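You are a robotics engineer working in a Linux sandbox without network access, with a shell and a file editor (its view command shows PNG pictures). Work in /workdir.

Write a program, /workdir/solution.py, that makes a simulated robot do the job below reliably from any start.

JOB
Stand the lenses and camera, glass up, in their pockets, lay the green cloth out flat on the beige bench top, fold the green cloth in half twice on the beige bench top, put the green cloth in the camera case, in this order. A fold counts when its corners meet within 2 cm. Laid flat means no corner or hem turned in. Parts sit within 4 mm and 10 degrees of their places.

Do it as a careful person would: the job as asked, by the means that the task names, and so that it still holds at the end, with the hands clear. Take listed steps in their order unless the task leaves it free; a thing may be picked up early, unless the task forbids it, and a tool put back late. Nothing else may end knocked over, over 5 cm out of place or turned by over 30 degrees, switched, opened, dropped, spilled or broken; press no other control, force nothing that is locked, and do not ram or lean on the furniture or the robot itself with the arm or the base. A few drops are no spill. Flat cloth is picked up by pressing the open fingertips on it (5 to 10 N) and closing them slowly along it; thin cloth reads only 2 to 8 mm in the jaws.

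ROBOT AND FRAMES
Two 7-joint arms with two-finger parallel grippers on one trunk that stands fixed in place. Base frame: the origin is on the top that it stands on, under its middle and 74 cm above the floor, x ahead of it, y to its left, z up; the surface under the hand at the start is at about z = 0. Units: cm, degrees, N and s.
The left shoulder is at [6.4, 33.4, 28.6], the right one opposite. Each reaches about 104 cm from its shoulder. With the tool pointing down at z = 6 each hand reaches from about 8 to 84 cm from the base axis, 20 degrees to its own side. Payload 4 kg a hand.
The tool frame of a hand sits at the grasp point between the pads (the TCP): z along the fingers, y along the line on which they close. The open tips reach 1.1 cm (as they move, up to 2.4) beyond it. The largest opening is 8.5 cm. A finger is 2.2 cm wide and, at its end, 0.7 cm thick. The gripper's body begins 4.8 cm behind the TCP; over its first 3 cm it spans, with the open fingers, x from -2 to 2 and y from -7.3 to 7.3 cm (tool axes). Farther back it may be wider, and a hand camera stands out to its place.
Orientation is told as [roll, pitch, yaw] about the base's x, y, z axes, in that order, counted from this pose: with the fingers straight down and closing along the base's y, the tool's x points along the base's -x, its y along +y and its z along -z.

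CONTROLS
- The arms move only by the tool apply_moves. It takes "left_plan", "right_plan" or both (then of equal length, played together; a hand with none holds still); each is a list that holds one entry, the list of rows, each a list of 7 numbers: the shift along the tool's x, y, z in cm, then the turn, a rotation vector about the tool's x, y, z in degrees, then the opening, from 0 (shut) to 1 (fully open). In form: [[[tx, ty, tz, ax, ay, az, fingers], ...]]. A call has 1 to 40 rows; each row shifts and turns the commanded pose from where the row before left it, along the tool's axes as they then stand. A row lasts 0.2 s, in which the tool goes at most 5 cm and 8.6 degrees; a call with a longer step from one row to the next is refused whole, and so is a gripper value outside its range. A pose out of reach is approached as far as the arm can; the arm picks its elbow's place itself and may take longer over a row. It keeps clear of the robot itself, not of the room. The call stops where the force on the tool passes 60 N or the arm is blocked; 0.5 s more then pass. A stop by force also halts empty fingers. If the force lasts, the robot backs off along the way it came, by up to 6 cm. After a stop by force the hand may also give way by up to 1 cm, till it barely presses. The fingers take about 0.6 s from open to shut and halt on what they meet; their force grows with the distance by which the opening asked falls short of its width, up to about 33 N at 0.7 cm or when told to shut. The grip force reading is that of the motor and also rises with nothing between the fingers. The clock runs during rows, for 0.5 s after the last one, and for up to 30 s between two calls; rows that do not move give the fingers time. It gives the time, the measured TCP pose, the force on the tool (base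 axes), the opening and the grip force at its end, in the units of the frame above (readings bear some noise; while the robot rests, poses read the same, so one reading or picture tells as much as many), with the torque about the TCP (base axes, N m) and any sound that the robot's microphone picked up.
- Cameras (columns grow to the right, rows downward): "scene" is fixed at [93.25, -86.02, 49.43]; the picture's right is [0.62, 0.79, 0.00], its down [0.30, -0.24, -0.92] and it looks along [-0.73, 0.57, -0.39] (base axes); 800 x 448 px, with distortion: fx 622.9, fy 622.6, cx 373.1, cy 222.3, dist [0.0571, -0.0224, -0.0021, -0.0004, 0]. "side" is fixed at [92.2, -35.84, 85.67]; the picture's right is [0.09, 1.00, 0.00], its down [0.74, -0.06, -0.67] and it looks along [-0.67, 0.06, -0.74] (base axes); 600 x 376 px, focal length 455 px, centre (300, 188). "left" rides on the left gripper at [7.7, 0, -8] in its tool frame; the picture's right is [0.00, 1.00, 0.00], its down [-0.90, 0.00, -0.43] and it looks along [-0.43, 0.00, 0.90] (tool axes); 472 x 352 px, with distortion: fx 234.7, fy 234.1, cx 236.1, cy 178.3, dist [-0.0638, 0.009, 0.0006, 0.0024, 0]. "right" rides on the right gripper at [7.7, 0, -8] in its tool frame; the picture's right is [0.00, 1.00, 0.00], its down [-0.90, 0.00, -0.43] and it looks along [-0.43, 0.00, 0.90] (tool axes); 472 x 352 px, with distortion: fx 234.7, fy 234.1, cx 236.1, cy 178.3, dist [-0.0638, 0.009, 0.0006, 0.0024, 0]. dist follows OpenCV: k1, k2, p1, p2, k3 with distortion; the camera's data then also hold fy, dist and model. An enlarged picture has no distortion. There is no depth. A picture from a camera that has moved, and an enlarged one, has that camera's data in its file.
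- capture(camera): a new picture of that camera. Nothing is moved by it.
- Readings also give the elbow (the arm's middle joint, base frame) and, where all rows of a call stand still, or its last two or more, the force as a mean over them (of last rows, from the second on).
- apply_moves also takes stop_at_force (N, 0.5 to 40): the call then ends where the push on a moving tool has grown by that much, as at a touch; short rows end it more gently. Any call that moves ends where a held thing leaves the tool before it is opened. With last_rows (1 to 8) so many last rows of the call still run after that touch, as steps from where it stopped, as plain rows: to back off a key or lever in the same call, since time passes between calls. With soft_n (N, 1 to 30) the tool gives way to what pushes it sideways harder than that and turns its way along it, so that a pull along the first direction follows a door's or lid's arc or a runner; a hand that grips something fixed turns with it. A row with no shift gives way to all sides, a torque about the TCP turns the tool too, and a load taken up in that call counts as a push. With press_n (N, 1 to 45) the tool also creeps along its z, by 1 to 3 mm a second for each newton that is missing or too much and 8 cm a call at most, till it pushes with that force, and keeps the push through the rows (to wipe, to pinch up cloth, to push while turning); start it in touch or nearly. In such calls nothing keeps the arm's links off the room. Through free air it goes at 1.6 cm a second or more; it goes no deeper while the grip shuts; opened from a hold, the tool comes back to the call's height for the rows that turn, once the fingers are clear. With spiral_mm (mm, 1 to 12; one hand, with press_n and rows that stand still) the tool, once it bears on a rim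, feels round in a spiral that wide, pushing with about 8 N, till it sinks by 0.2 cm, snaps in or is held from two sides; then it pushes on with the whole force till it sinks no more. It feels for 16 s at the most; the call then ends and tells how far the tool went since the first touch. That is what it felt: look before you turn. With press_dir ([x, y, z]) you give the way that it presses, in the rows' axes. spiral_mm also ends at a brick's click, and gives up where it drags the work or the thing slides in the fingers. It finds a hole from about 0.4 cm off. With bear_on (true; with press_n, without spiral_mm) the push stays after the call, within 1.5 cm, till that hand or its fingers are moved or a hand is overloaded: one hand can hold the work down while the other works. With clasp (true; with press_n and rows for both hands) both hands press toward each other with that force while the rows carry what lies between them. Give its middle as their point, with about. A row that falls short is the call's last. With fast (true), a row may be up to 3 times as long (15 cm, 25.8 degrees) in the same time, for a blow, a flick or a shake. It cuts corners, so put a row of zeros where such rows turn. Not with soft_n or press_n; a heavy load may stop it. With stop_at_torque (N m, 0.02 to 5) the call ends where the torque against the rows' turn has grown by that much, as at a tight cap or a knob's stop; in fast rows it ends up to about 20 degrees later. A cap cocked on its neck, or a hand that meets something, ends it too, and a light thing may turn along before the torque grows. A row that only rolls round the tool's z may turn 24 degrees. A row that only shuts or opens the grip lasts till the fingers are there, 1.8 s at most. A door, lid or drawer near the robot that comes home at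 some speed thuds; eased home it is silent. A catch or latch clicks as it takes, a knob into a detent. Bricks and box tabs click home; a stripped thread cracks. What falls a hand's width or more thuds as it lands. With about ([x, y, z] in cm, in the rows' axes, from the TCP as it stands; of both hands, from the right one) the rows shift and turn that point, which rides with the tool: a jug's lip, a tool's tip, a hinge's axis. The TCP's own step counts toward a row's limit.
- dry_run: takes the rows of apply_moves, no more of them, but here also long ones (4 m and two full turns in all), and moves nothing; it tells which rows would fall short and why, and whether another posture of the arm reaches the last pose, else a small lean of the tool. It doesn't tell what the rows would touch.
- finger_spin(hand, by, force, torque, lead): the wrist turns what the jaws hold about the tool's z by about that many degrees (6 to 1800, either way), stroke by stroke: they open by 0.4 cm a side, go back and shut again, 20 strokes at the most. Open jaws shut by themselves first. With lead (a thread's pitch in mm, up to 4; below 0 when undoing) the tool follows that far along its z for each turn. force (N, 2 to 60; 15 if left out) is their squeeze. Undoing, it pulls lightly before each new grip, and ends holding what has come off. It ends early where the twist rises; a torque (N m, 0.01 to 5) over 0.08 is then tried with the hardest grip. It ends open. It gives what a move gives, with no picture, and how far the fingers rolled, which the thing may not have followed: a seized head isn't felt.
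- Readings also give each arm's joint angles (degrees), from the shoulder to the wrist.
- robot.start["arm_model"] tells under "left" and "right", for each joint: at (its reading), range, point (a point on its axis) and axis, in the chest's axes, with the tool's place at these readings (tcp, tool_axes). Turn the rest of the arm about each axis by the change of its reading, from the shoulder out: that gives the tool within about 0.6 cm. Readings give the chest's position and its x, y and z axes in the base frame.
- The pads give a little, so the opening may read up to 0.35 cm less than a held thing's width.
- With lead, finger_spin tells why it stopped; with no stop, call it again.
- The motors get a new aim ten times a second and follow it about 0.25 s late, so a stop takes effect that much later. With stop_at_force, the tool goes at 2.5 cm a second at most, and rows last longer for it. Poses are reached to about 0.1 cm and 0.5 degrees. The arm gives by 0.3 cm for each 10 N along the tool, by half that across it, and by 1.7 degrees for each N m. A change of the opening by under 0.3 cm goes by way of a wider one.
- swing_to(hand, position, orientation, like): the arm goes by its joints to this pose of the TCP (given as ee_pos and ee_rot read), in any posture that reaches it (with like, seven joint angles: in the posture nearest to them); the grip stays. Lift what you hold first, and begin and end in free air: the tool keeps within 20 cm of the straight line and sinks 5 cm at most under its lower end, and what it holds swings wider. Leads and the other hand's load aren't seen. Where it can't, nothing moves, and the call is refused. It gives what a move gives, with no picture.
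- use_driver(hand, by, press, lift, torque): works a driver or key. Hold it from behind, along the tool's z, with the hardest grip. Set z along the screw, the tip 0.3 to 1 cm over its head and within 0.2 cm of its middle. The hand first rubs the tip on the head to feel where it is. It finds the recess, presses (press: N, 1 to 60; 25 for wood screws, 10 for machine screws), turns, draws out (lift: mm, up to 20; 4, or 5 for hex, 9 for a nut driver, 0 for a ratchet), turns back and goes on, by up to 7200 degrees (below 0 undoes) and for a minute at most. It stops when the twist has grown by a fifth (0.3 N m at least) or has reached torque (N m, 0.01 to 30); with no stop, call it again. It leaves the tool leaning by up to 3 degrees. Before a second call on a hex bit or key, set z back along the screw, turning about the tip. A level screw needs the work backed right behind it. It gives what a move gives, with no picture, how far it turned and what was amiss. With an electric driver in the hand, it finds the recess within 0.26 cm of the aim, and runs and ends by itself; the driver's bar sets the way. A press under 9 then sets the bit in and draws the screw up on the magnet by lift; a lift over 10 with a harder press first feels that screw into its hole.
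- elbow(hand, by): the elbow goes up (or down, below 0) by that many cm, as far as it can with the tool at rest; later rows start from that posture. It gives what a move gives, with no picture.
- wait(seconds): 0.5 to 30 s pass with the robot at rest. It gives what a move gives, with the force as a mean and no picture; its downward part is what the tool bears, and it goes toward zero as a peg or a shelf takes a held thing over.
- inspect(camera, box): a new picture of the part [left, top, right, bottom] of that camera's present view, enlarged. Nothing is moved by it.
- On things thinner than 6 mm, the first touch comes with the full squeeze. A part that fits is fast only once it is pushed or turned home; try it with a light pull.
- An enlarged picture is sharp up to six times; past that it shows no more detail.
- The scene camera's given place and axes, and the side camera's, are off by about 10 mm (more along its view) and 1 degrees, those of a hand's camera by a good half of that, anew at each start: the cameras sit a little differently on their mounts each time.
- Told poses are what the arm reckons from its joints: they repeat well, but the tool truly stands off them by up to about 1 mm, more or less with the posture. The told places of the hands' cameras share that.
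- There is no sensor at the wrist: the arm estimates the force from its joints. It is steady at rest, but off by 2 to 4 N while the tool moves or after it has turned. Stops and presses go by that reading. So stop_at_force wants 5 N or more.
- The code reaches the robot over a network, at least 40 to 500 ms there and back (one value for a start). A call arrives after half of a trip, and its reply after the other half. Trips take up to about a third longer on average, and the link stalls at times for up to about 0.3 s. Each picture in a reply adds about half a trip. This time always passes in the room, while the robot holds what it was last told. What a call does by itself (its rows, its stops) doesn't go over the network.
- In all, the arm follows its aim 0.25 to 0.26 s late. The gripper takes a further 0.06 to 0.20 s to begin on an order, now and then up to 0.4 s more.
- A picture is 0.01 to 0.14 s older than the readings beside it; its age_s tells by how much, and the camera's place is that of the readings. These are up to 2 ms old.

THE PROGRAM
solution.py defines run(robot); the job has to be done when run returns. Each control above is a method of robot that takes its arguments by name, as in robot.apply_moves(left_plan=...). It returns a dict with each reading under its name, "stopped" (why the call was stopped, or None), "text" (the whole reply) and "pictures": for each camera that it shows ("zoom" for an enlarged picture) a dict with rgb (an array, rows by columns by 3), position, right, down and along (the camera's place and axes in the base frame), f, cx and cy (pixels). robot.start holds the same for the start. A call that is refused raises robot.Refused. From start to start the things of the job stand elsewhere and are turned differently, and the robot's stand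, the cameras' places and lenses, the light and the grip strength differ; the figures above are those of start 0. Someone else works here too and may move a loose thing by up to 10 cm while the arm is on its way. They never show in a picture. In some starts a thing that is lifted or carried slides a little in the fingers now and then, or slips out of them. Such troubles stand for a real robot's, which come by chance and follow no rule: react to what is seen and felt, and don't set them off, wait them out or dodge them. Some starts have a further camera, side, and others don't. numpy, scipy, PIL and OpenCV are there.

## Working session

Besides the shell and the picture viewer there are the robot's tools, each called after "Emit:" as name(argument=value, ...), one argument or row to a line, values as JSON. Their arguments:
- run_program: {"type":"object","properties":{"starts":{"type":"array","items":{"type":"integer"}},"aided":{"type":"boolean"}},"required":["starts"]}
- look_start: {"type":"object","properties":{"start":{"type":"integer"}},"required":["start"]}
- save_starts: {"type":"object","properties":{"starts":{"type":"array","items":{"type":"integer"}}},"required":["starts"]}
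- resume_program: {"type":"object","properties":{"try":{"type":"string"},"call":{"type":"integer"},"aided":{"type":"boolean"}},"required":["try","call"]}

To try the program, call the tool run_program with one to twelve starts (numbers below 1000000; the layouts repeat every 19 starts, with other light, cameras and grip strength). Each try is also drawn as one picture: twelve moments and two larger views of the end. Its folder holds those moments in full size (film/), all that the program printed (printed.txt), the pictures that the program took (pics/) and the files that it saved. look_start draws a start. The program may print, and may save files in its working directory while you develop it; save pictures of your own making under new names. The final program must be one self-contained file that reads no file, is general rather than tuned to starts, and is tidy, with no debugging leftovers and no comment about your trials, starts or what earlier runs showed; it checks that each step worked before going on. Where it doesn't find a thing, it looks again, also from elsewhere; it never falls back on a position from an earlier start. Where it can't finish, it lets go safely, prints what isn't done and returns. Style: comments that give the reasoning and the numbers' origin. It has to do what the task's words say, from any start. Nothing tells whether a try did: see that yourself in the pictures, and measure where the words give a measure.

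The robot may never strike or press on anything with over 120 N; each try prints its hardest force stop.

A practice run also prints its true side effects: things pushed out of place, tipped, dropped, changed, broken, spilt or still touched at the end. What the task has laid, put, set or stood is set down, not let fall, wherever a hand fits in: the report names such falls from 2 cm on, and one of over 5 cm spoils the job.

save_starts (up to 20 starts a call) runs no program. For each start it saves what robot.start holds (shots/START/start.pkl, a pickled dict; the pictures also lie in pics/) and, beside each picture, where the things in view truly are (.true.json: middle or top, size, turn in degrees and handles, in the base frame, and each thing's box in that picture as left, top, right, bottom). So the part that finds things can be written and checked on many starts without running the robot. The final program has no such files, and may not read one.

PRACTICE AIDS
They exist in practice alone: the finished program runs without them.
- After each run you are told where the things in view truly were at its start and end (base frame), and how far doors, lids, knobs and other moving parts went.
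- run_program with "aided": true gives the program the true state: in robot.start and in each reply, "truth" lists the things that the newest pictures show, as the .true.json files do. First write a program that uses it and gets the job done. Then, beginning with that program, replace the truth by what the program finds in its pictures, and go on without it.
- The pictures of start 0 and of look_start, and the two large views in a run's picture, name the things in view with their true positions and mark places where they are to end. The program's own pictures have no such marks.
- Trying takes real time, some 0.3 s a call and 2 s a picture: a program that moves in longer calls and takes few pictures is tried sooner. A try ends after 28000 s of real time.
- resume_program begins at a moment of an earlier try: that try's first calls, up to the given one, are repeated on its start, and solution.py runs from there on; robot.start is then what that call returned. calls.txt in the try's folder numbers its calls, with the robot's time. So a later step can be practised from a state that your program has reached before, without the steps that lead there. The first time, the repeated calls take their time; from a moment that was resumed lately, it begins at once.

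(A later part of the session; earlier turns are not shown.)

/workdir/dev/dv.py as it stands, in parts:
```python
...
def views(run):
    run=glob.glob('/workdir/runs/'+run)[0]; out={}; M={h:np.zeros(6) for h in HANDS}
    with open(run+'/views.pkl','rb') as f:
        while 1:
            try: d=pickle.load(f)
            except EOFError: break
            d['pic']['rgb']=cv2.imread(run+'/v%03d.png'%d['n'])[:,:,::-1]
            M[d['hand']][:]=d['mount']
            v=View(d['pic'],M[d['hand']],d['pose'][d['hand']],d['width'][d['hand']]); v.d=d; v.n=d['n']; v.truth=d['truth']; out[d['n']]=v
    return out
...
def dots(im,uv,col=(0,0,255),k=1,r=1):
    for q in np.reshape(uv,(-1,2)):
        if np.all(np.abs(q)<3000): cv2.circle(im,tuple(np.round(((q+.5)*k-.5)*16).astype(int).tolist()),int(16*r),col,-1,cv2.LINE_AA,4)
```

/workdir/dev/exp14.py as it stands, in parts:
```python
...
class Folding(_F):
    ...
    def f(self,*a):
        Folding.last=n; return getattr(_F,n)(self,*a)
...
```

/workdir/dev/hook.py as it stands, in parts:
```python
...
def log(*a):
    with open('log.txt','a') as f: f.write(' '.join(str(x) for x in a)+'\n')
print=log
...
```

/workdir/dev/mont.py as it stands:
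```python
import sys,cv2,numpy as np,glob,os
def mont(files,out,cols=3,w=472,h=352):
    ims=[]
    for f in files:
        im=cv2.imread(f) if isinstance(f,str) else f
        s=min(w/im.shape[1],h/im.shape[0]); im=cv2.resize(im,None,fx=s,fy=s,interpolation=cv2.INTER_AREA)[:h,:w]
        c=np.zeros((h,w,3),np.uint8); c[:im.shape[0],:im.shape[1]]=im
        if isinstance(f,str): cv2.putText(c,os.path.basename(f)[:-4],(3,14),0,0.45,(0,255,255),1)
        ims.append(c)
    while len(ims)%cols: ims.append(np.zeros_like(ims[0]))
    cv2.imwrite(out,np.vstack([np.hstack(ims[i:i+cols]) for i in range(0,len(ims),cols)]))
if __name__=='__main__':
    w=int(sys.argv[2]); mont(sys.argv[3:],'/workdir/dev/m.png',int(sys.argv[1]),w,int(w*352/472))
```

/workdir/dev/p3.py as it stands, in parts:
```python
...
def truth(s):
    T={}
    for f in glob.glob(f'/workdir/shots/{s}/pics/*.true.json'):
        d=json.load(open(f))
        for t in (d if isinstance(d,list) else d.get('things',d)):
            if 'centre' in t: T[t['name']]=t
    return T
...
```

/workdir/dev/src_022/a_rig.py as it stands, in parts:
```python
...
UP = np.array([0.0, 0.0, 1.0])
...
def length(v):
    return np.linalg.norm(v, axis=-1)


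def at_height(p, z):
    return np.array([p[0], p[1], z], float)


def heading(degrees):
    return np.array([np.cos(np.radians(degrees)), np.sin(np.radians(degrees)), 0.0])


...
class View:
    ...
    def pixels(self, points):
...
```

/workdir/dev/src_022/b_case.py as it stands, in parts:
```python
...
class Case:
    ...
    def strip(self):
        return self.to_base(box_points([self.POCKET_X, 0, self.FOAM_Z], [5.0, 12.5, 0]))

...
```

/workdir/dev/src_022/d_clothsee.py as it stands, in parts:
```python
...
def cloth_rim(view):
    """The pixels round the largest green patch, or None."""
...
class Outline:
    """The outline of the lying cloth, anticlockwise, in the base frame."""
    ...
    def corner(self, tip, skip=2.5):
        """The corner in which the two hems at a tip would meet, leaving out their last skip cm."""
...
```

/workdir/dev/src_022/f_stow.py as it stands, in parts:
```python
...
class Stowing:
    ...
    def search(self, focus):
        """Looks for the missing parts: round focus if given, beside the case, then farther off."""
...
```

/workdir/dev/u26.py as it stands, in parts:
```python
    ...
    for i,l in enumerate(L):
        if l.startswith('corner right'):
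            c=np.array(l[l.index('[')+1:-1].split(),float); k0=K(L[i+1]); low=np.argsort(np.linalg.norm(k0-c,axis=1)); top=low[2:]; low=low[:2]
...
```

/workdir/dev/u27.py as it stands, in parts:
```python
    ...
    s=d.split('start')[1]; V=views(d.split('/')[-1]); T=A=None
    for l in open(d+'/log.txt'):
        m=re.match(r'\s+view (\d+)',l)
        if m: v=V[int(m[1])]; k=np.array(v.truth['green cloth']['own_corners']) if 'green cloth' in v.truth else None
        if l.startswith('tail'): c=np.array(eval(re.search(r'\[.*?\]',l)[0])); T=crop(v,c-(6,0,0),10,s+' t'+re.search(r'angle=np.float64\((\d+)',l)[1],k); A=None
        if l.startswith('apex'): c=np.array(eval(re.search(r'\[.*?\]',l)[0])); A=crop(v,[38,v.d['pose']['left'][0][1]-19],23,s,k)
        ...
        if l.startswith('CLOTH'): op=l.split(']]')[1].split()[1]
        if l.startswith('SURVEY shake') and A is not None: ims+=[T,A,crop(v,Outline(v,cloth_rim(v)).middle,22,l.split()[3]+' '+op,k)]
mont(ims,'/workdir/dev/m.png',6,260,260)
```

View /workdir/dev/m.png

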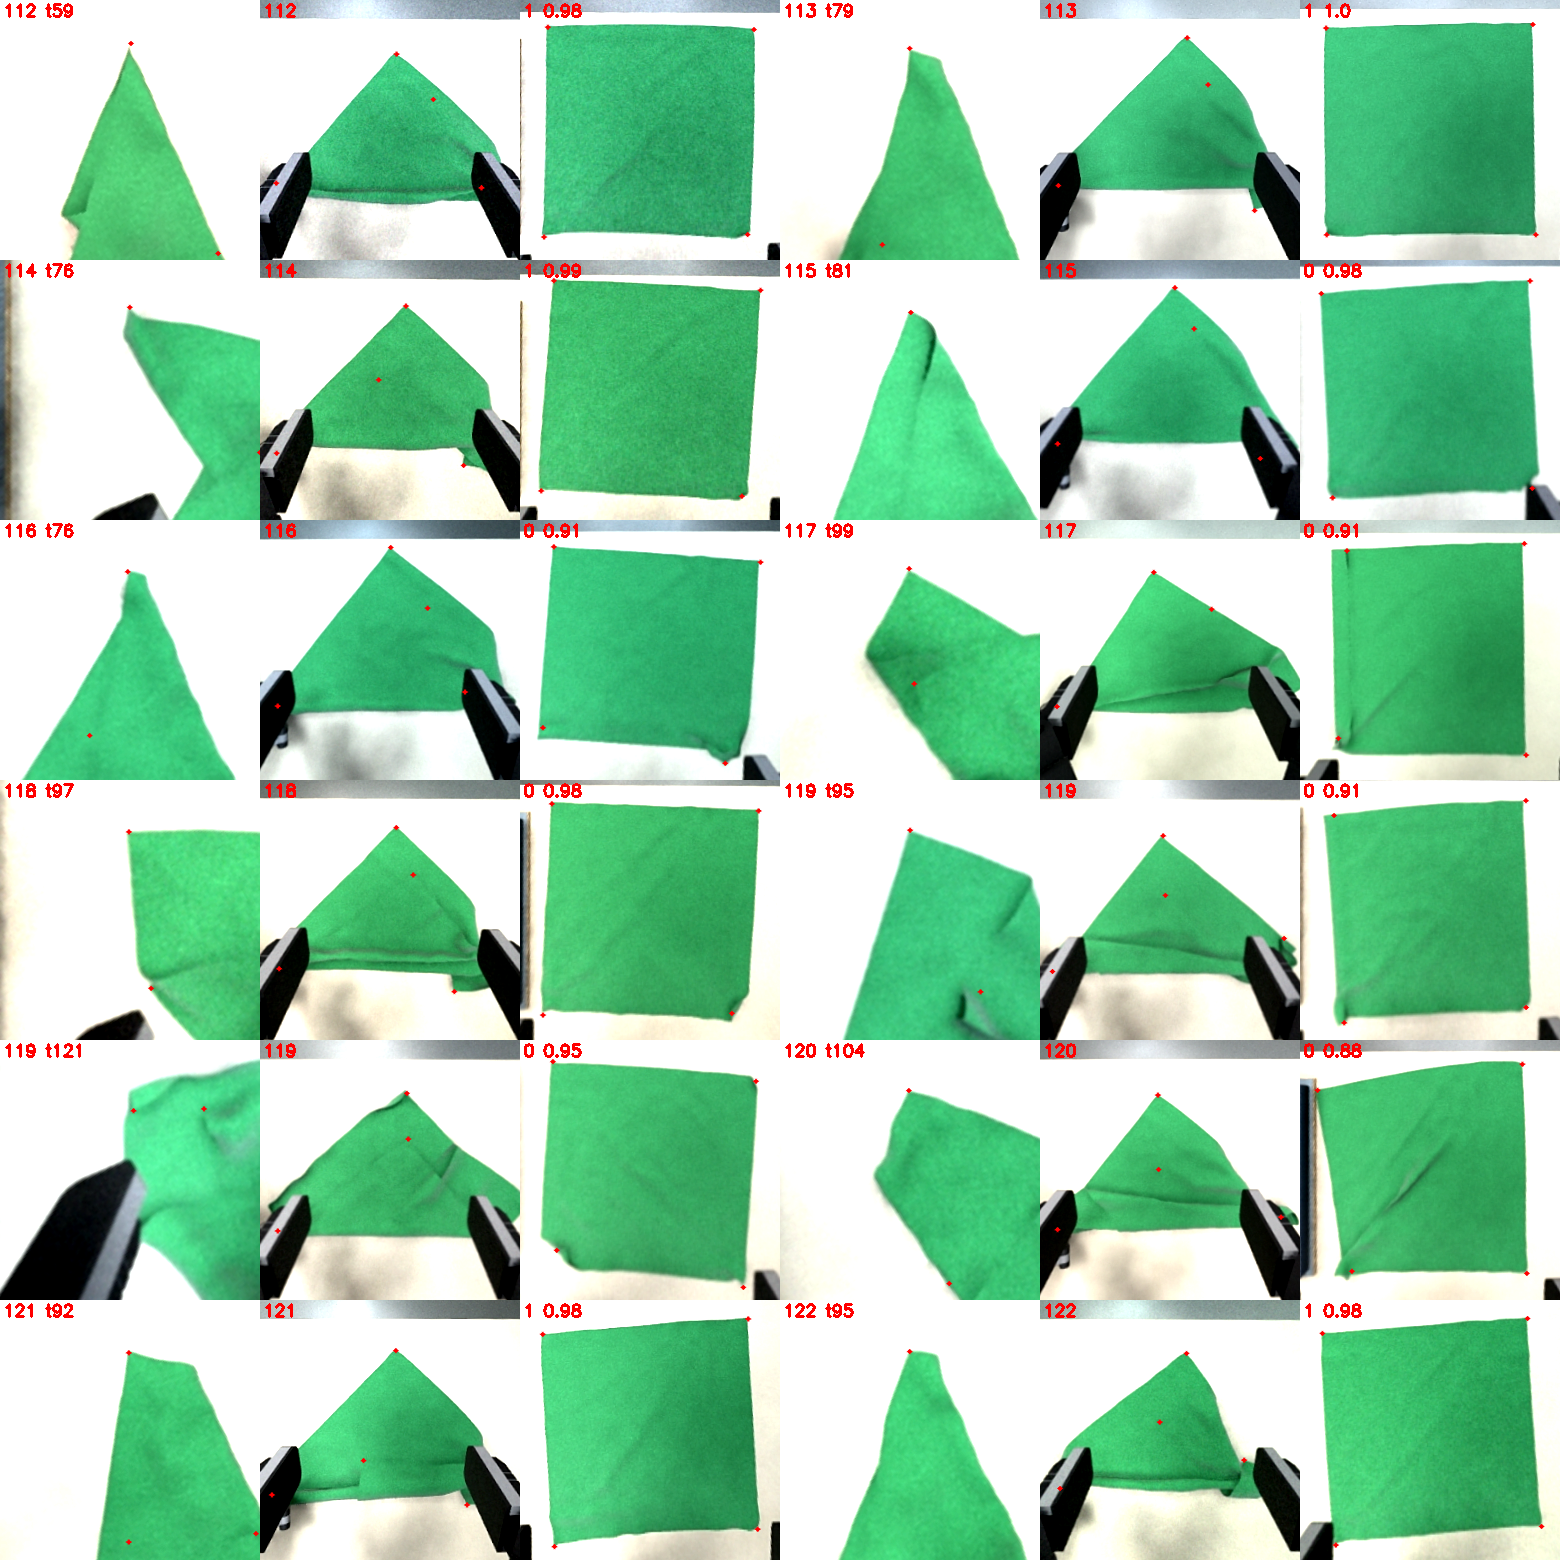

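```bash
cd /workdir/dev; cat > u28.py <<'E'
from dv import *
import re
ims=[]
for a in sys.argv[1:]:
  for d in sorted(glob.glob('/workdir/runs/'+a)):
    s=d.split('start')[1]; V=views(d.split('/')[-1]); A=None; tk=''
    for l in open(d+'/log.txt'):
        m=re.match(r'\s+view (\d+)',l)
        if m: v=V[int(m[1])]; k=np.array(v.truth['green cloth']['own_corners']) if 'green cloth' in v.truth else None
        if l.startswith('tail'): t=re.search(r'angle=np.float64\((\d+)',l)[1]; inw=float(re.search(r'inward=np.float64\((-?\d+)',l)[1]); A=None; kt=k
        if l.startswith("take {'left") and 'right' not in l: tk=float(re.search(r'(-?[\d.]+)\)\]$',l.strip())[1])
        if l.startswith('apex'):
            c=np.array(eval(re.search(r'\[.*?\]',l)[0])); p=v.d['pose']['left'][0]; ia=length(k-p).argmin(); ib=length(k-c).argmin(); io=(2*ia-ib)%4
            A=f'{s} t{t} inw {inw%360:.0f} yaw {tk:.0f} A{ia} B{ib} zB {k[ib][2]} z4 {k[io][2]} at {(k[io]-c)[:2]} wl {v.d["width"]["left"]:.2f} A-tip {k[ia]-p+2.4*UP}'; va=v
        if l.startswith('Looking'): A=None
        if l.startswith('CLOTH'): op=l.split(']]')[1].split()[1]
        if l.startswith('SURVEY shake') and A is not None:
            print(A,'=>',op,l[l.index('gaps'):l.index('wav')])
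E
python3 u28.py '022_start*' '021_start*' '020_start*'
```

```text
112 t59 inw 180 yaw 111 A0 B1 zB 0.2 z4 0.1 at [-7.95 -6.7 ] wl 0.18 A-tip [0.68 0.04 0.34] => 0.98 gaps [0.09 1.04 0.53 0.22] sides [34.92 35.69 35.28 35.15] 
113 t79 inw 200 yaw 111 A0 B1 zB 0.4 z4 0.1 at [-8.18 -3.76] wl 0.15 A-tip [-0.19  0.06 -0.28] => 1.0 gaps [1.01 0.31 0.22 0.19] sides [35.5  35.8  35.18 35.52] 
114 t76 inw 225 yaw 134 A0 B1 zB 0.3 z4 0.1 at [-12.91   4.94] wl 0.17 A-tip [-1.37  0.    0.29] => 0.99 gaps [0.42 0.85 0.07 0.21] sides [35.4  35.24 35.13 35.42] 
115 t81 inw 190 yaw 121 A0 B1 zB 0.3 z4 0.1 at [-7.01 -3.56] wl 0.15 A-tip [-0.58  0.82 -1.56] => 0.98 gaps [1.03 1.56 0.16 0.27] sides [35.69 35.61 35.27 35.02] 
116 t76 inw 192 yaw 123 A0 B1 zB 0.1 z4 0.1 at [-10.44  -6.34] wl 0.17 A-tip [-0.4   0.05 -0.24] => 0.91 gaps [0.11 1.91 0.08 0.15] sides [33.95 35.29 34.92 32.4 ] 
117 t99 inw 196 yaw 106 A0 B1 zB 0.3 z4 0.1 at [ -6.33 -10.26] wl 0.17 A-tip [-0.11  0.04  0.17] => 0.91 gaps [0.86 0.42 0.19 0.3 ] sides [31.83 36.03 32.38 34.59] 
118 t97 inw 227 yaw 137 A0 B1 zB 0.4 z4 0.1 at [-8.24 -2.78] wl 0.16 A-tip [-1.67  0.39 -1.21] => 0.98 gaps [0.54 0.86 0.27 0.2 ] sides [33.09 35.94 35.3  35.35] 
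119 t95 inw 207 yaw 117 A0 B3 zB 0.1 z4 0.1 at [-10.18  -0.55] wl 0.17 A-tip [-1.18  1.09 -0.44] => 0.91 gaps [0.14 1.26 0.28 0.16] sides [33.28 35.77 33.61 34.26] 
119 t121 inw 231 yaw 141 A1 B0 zB 2.5 z4 0.3 at [-8.15 -0.33] wl 0.17 A-tip [-1.25  0.06 -0.07] => 0.95 gaps [0.05 0.3  1.1  0.25] sides [35.43 35.08 35.18 29.39] 
120 t104 inw 204 yaw 115 A0 B1 zB 0.4 z4 0.1 at [-12.88   0.04] wl 0.20 A-tip [-1.01  0.2  -0.26] => 0.88 gaps [0.07 0.34 0.6  0.35] sides [31.21 35.92 35.35 31.81] 
121 t92 inw 213 yaw 124 A0 B1 zB 0.2 z4 0.9 at [-19.02   5.64] wl 0.16 A-tip [-1.75  1.16 -0.38] => 0.98 gaps [0.4  0.53 0.16 0.36] sides [35.3  35.39 35.21 35.62] 
122 t95 inw 194 yaw 104 A0 B1 zB 0.4 z4 0.1 at [-11.97   4.76] wl 0.21 A-tip [-1.02  0.1  -0.94] => 0.98 gaps [0.11 0.14 0.22 0.3 ] sides [35.59 35.11 34.95 35.09] Traceback (most recent call last):
  File "/workdir/dev/u28.py", line 14, in <module>
    A=f'{s} t{t} inw {inw%360:.0f} yaw {tk:.0f} A{ia} B{ib} zB {k[ib][2]} z4 {k[io][2]} at {(k[io]-c)[:2]} wl {v.d["width"]["left"]:.2f} A-tip {k[ia]-p+2.4*UP}'; va=v
                                       ^^^^^^^^
ValueError: Unknown format code 'f' for object of type 'str'
```

```bash
cd /workdir/dev; grep -h "^apex" ../runs/02[012]_start*/log.txt | awk '{printf "%.1f ", $NF}'; echo; grep -h "SURVEY quar\|SURVEY pack" ../runs/021_start*/log.txt | cut -c8-120; cat > u29.py <<'E'
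from dv import *
import re
ims=[]
for a in sys.argv[1:]:
  for d in sorted(glob.glob('/workdir/runs/'+a)):
    s=d.split('start')[1]; V=None
    for l in open(d+'/log.txt'):
        m=re.match(r'\s+view (\d+)',l)
        if m: n=int(m[1])
        if l.startswith('corner right'):
            V=V or views(d.split('/')[-1]); v=V[n]; c=np.array(l[l.index('[')+1:-2].split(),float)
            k=np.array(v.truth['green cloth']['own_corners']); k=k[np.argsort(length(k-c))[:2]]; mid=at_height(k.mean(0),0)
            o=Outline(v,cloth_rim(v)); near=o.points[length(o.points-c)<5]; f=near@heading(-45)
            b=near[f>f.max()-0.8].mean(0); lf=o.corner(c,1.5).place
            print(s,'eye',v.eye-c,'far',(c-mid)[:2],'blunt',(b-mid)[:2],'line',(lf-mid)[:2],k[:,2])
            im=v.rgb[:,:,::-1].copy(); dots(im,v.pixels(k),r=2); dots(im,v.pixels(b),(255,0,0),r=2); cv2.putText(im,s,(5,20),0,.7,(0,0,255),2); ims.append(im)
mont(ims,'/workdir/dev/m.png',4,390,290)
E
python3 u29.py '022_start*'
```

```text
31.4 30.9 29.6 32.4 32.1 31.3 30.0 31.2 31.9 32.6 33.2 29.8 31.0 31.3 31.8 32.7 32.1 32.7 31.5 32.4 32.4 32.0 28.6 9.7 34.6 31.4 30.0 33.3 32.0 33.1 32.8 27.6 25.6 30.6 28.0 31.3 27.5 27.6 30.4 31.3 27.3 
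quarter -> 3 miss 2.1 area 325 gaps [0.15 0.21 0.89 0.56] sides [18.3  18.7  17.79 18.09] wav 0.66 [[35.9, -24.0]
pack -> 4 miss 1.5 area 333 gaps [0.59 0.37 0.13 0.28] sides [17.94 18.16 18.28 18.7 ] wav 0.36 [[30.5, 0.4], [30
quarter -> 0 miss 5.6 area 252 gaps [0.65 0.44 0.5  0.43] sides [15.42 17.62 18.67  9.52] wav 1.43 [[24.1, -26.6]
quarter -> 0 miss 7.1 area 279 gaps [0.41 0.08 0.42 0.99] sides [17.24 15.07 18.51 14.14] wav 1.58 [[18.5, -19.1]
quarter -> 0 miss 8.0 area 213 gaps [0.88 0.05 1.61 0.53] sides [18.64 12.87 18.03 10.96] wav 1.18 [[20.7, -18.0]
quarter -> 3 miss 2.2 area 326 gaps [0.17 0.17 0.3  0.69] sides [18.17 18.01 18.35 17.89] wav 0.45 [[38.0, -14.7]
pack -> 4 miss 1.4 area 328 gaps [0.37 0.97 0.09 0.25] sides [18.64 17.98 18.18 17.74] wav 0.64 [[30.4, 30.2], [3
quarter -> 3 miss 1.3 area 319 gaps [0.21 0.17 0.12 0.07] sides [18.45 18.31 17.87 16.74] wav 0.39 [[37.7, -23.0]
pack -> 4 miss 1.0 area 332 gaps [0.31 0.13 0.18 0.13] sides [18.2  17.66 18.2  18.49] wav 0.33 [[31.0, -0.0], [3
quarter -> 0 miss 7.2 area 235 gaps [1.13 0.17 1.04 1.31] sides [17.73 13.67 20.77  9.63] wav 2.56 [[21.1, -25.0]
quarter -> 0 miss 35.3 area 608 gaps [0.34 0.47 0.17 1.2 ] sides [33.24 17.65 36.07 17.52] wav 1.03 [[47.9, -16.7
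112 eye [-10.86  -7.08  16.59] far [0.51 0.2 ] blunt [0.18 0.39] line [ 1.01 -0.22] [0.7 1.4]
113 eye [-11.24  -8.07  16.  ] far [-0.09 -0.19] blunt [-0.29  0.16] line [ 0.51 -0.2 ] [0.1 0.2]
114 eye [-11.17  -9.18  16.71] far [ 0.3  -0.42] blunt [ 0.14 -0.03] line [ 2.57 -0.18] [0.1 1.3]
115 eye [-11.65  -9.35  17.32] far [1.11 0.9 ] blunt [0.39 0.65] line [1.76 0.14] [1.2 0.1]
116 eye [-12.21  -5.03  16.68] far [1.5  0.76] blunt [0.65 0.58] line [ 2.49 -0.  ] [1.4 1. ]
118 eye [-10.13  -7.23  16.25] far [-0.1 -0.3] blunt [0.1  0.41] line [ 1.34 -0.4 ] [0.3 1.1]
121 eye [-11.48  -6.84  16.94] far [ 0.12 -0.23] blunt [-0.04  0.19] line [ 2.2  -0.02] [0.1 0.2]
122 eye [-10.69  -6.67  16.56] far [ 0.05 -0.21] blunt [-0.16  0.12] line [ 0.61 -0.31] [0.1 0.2]
```

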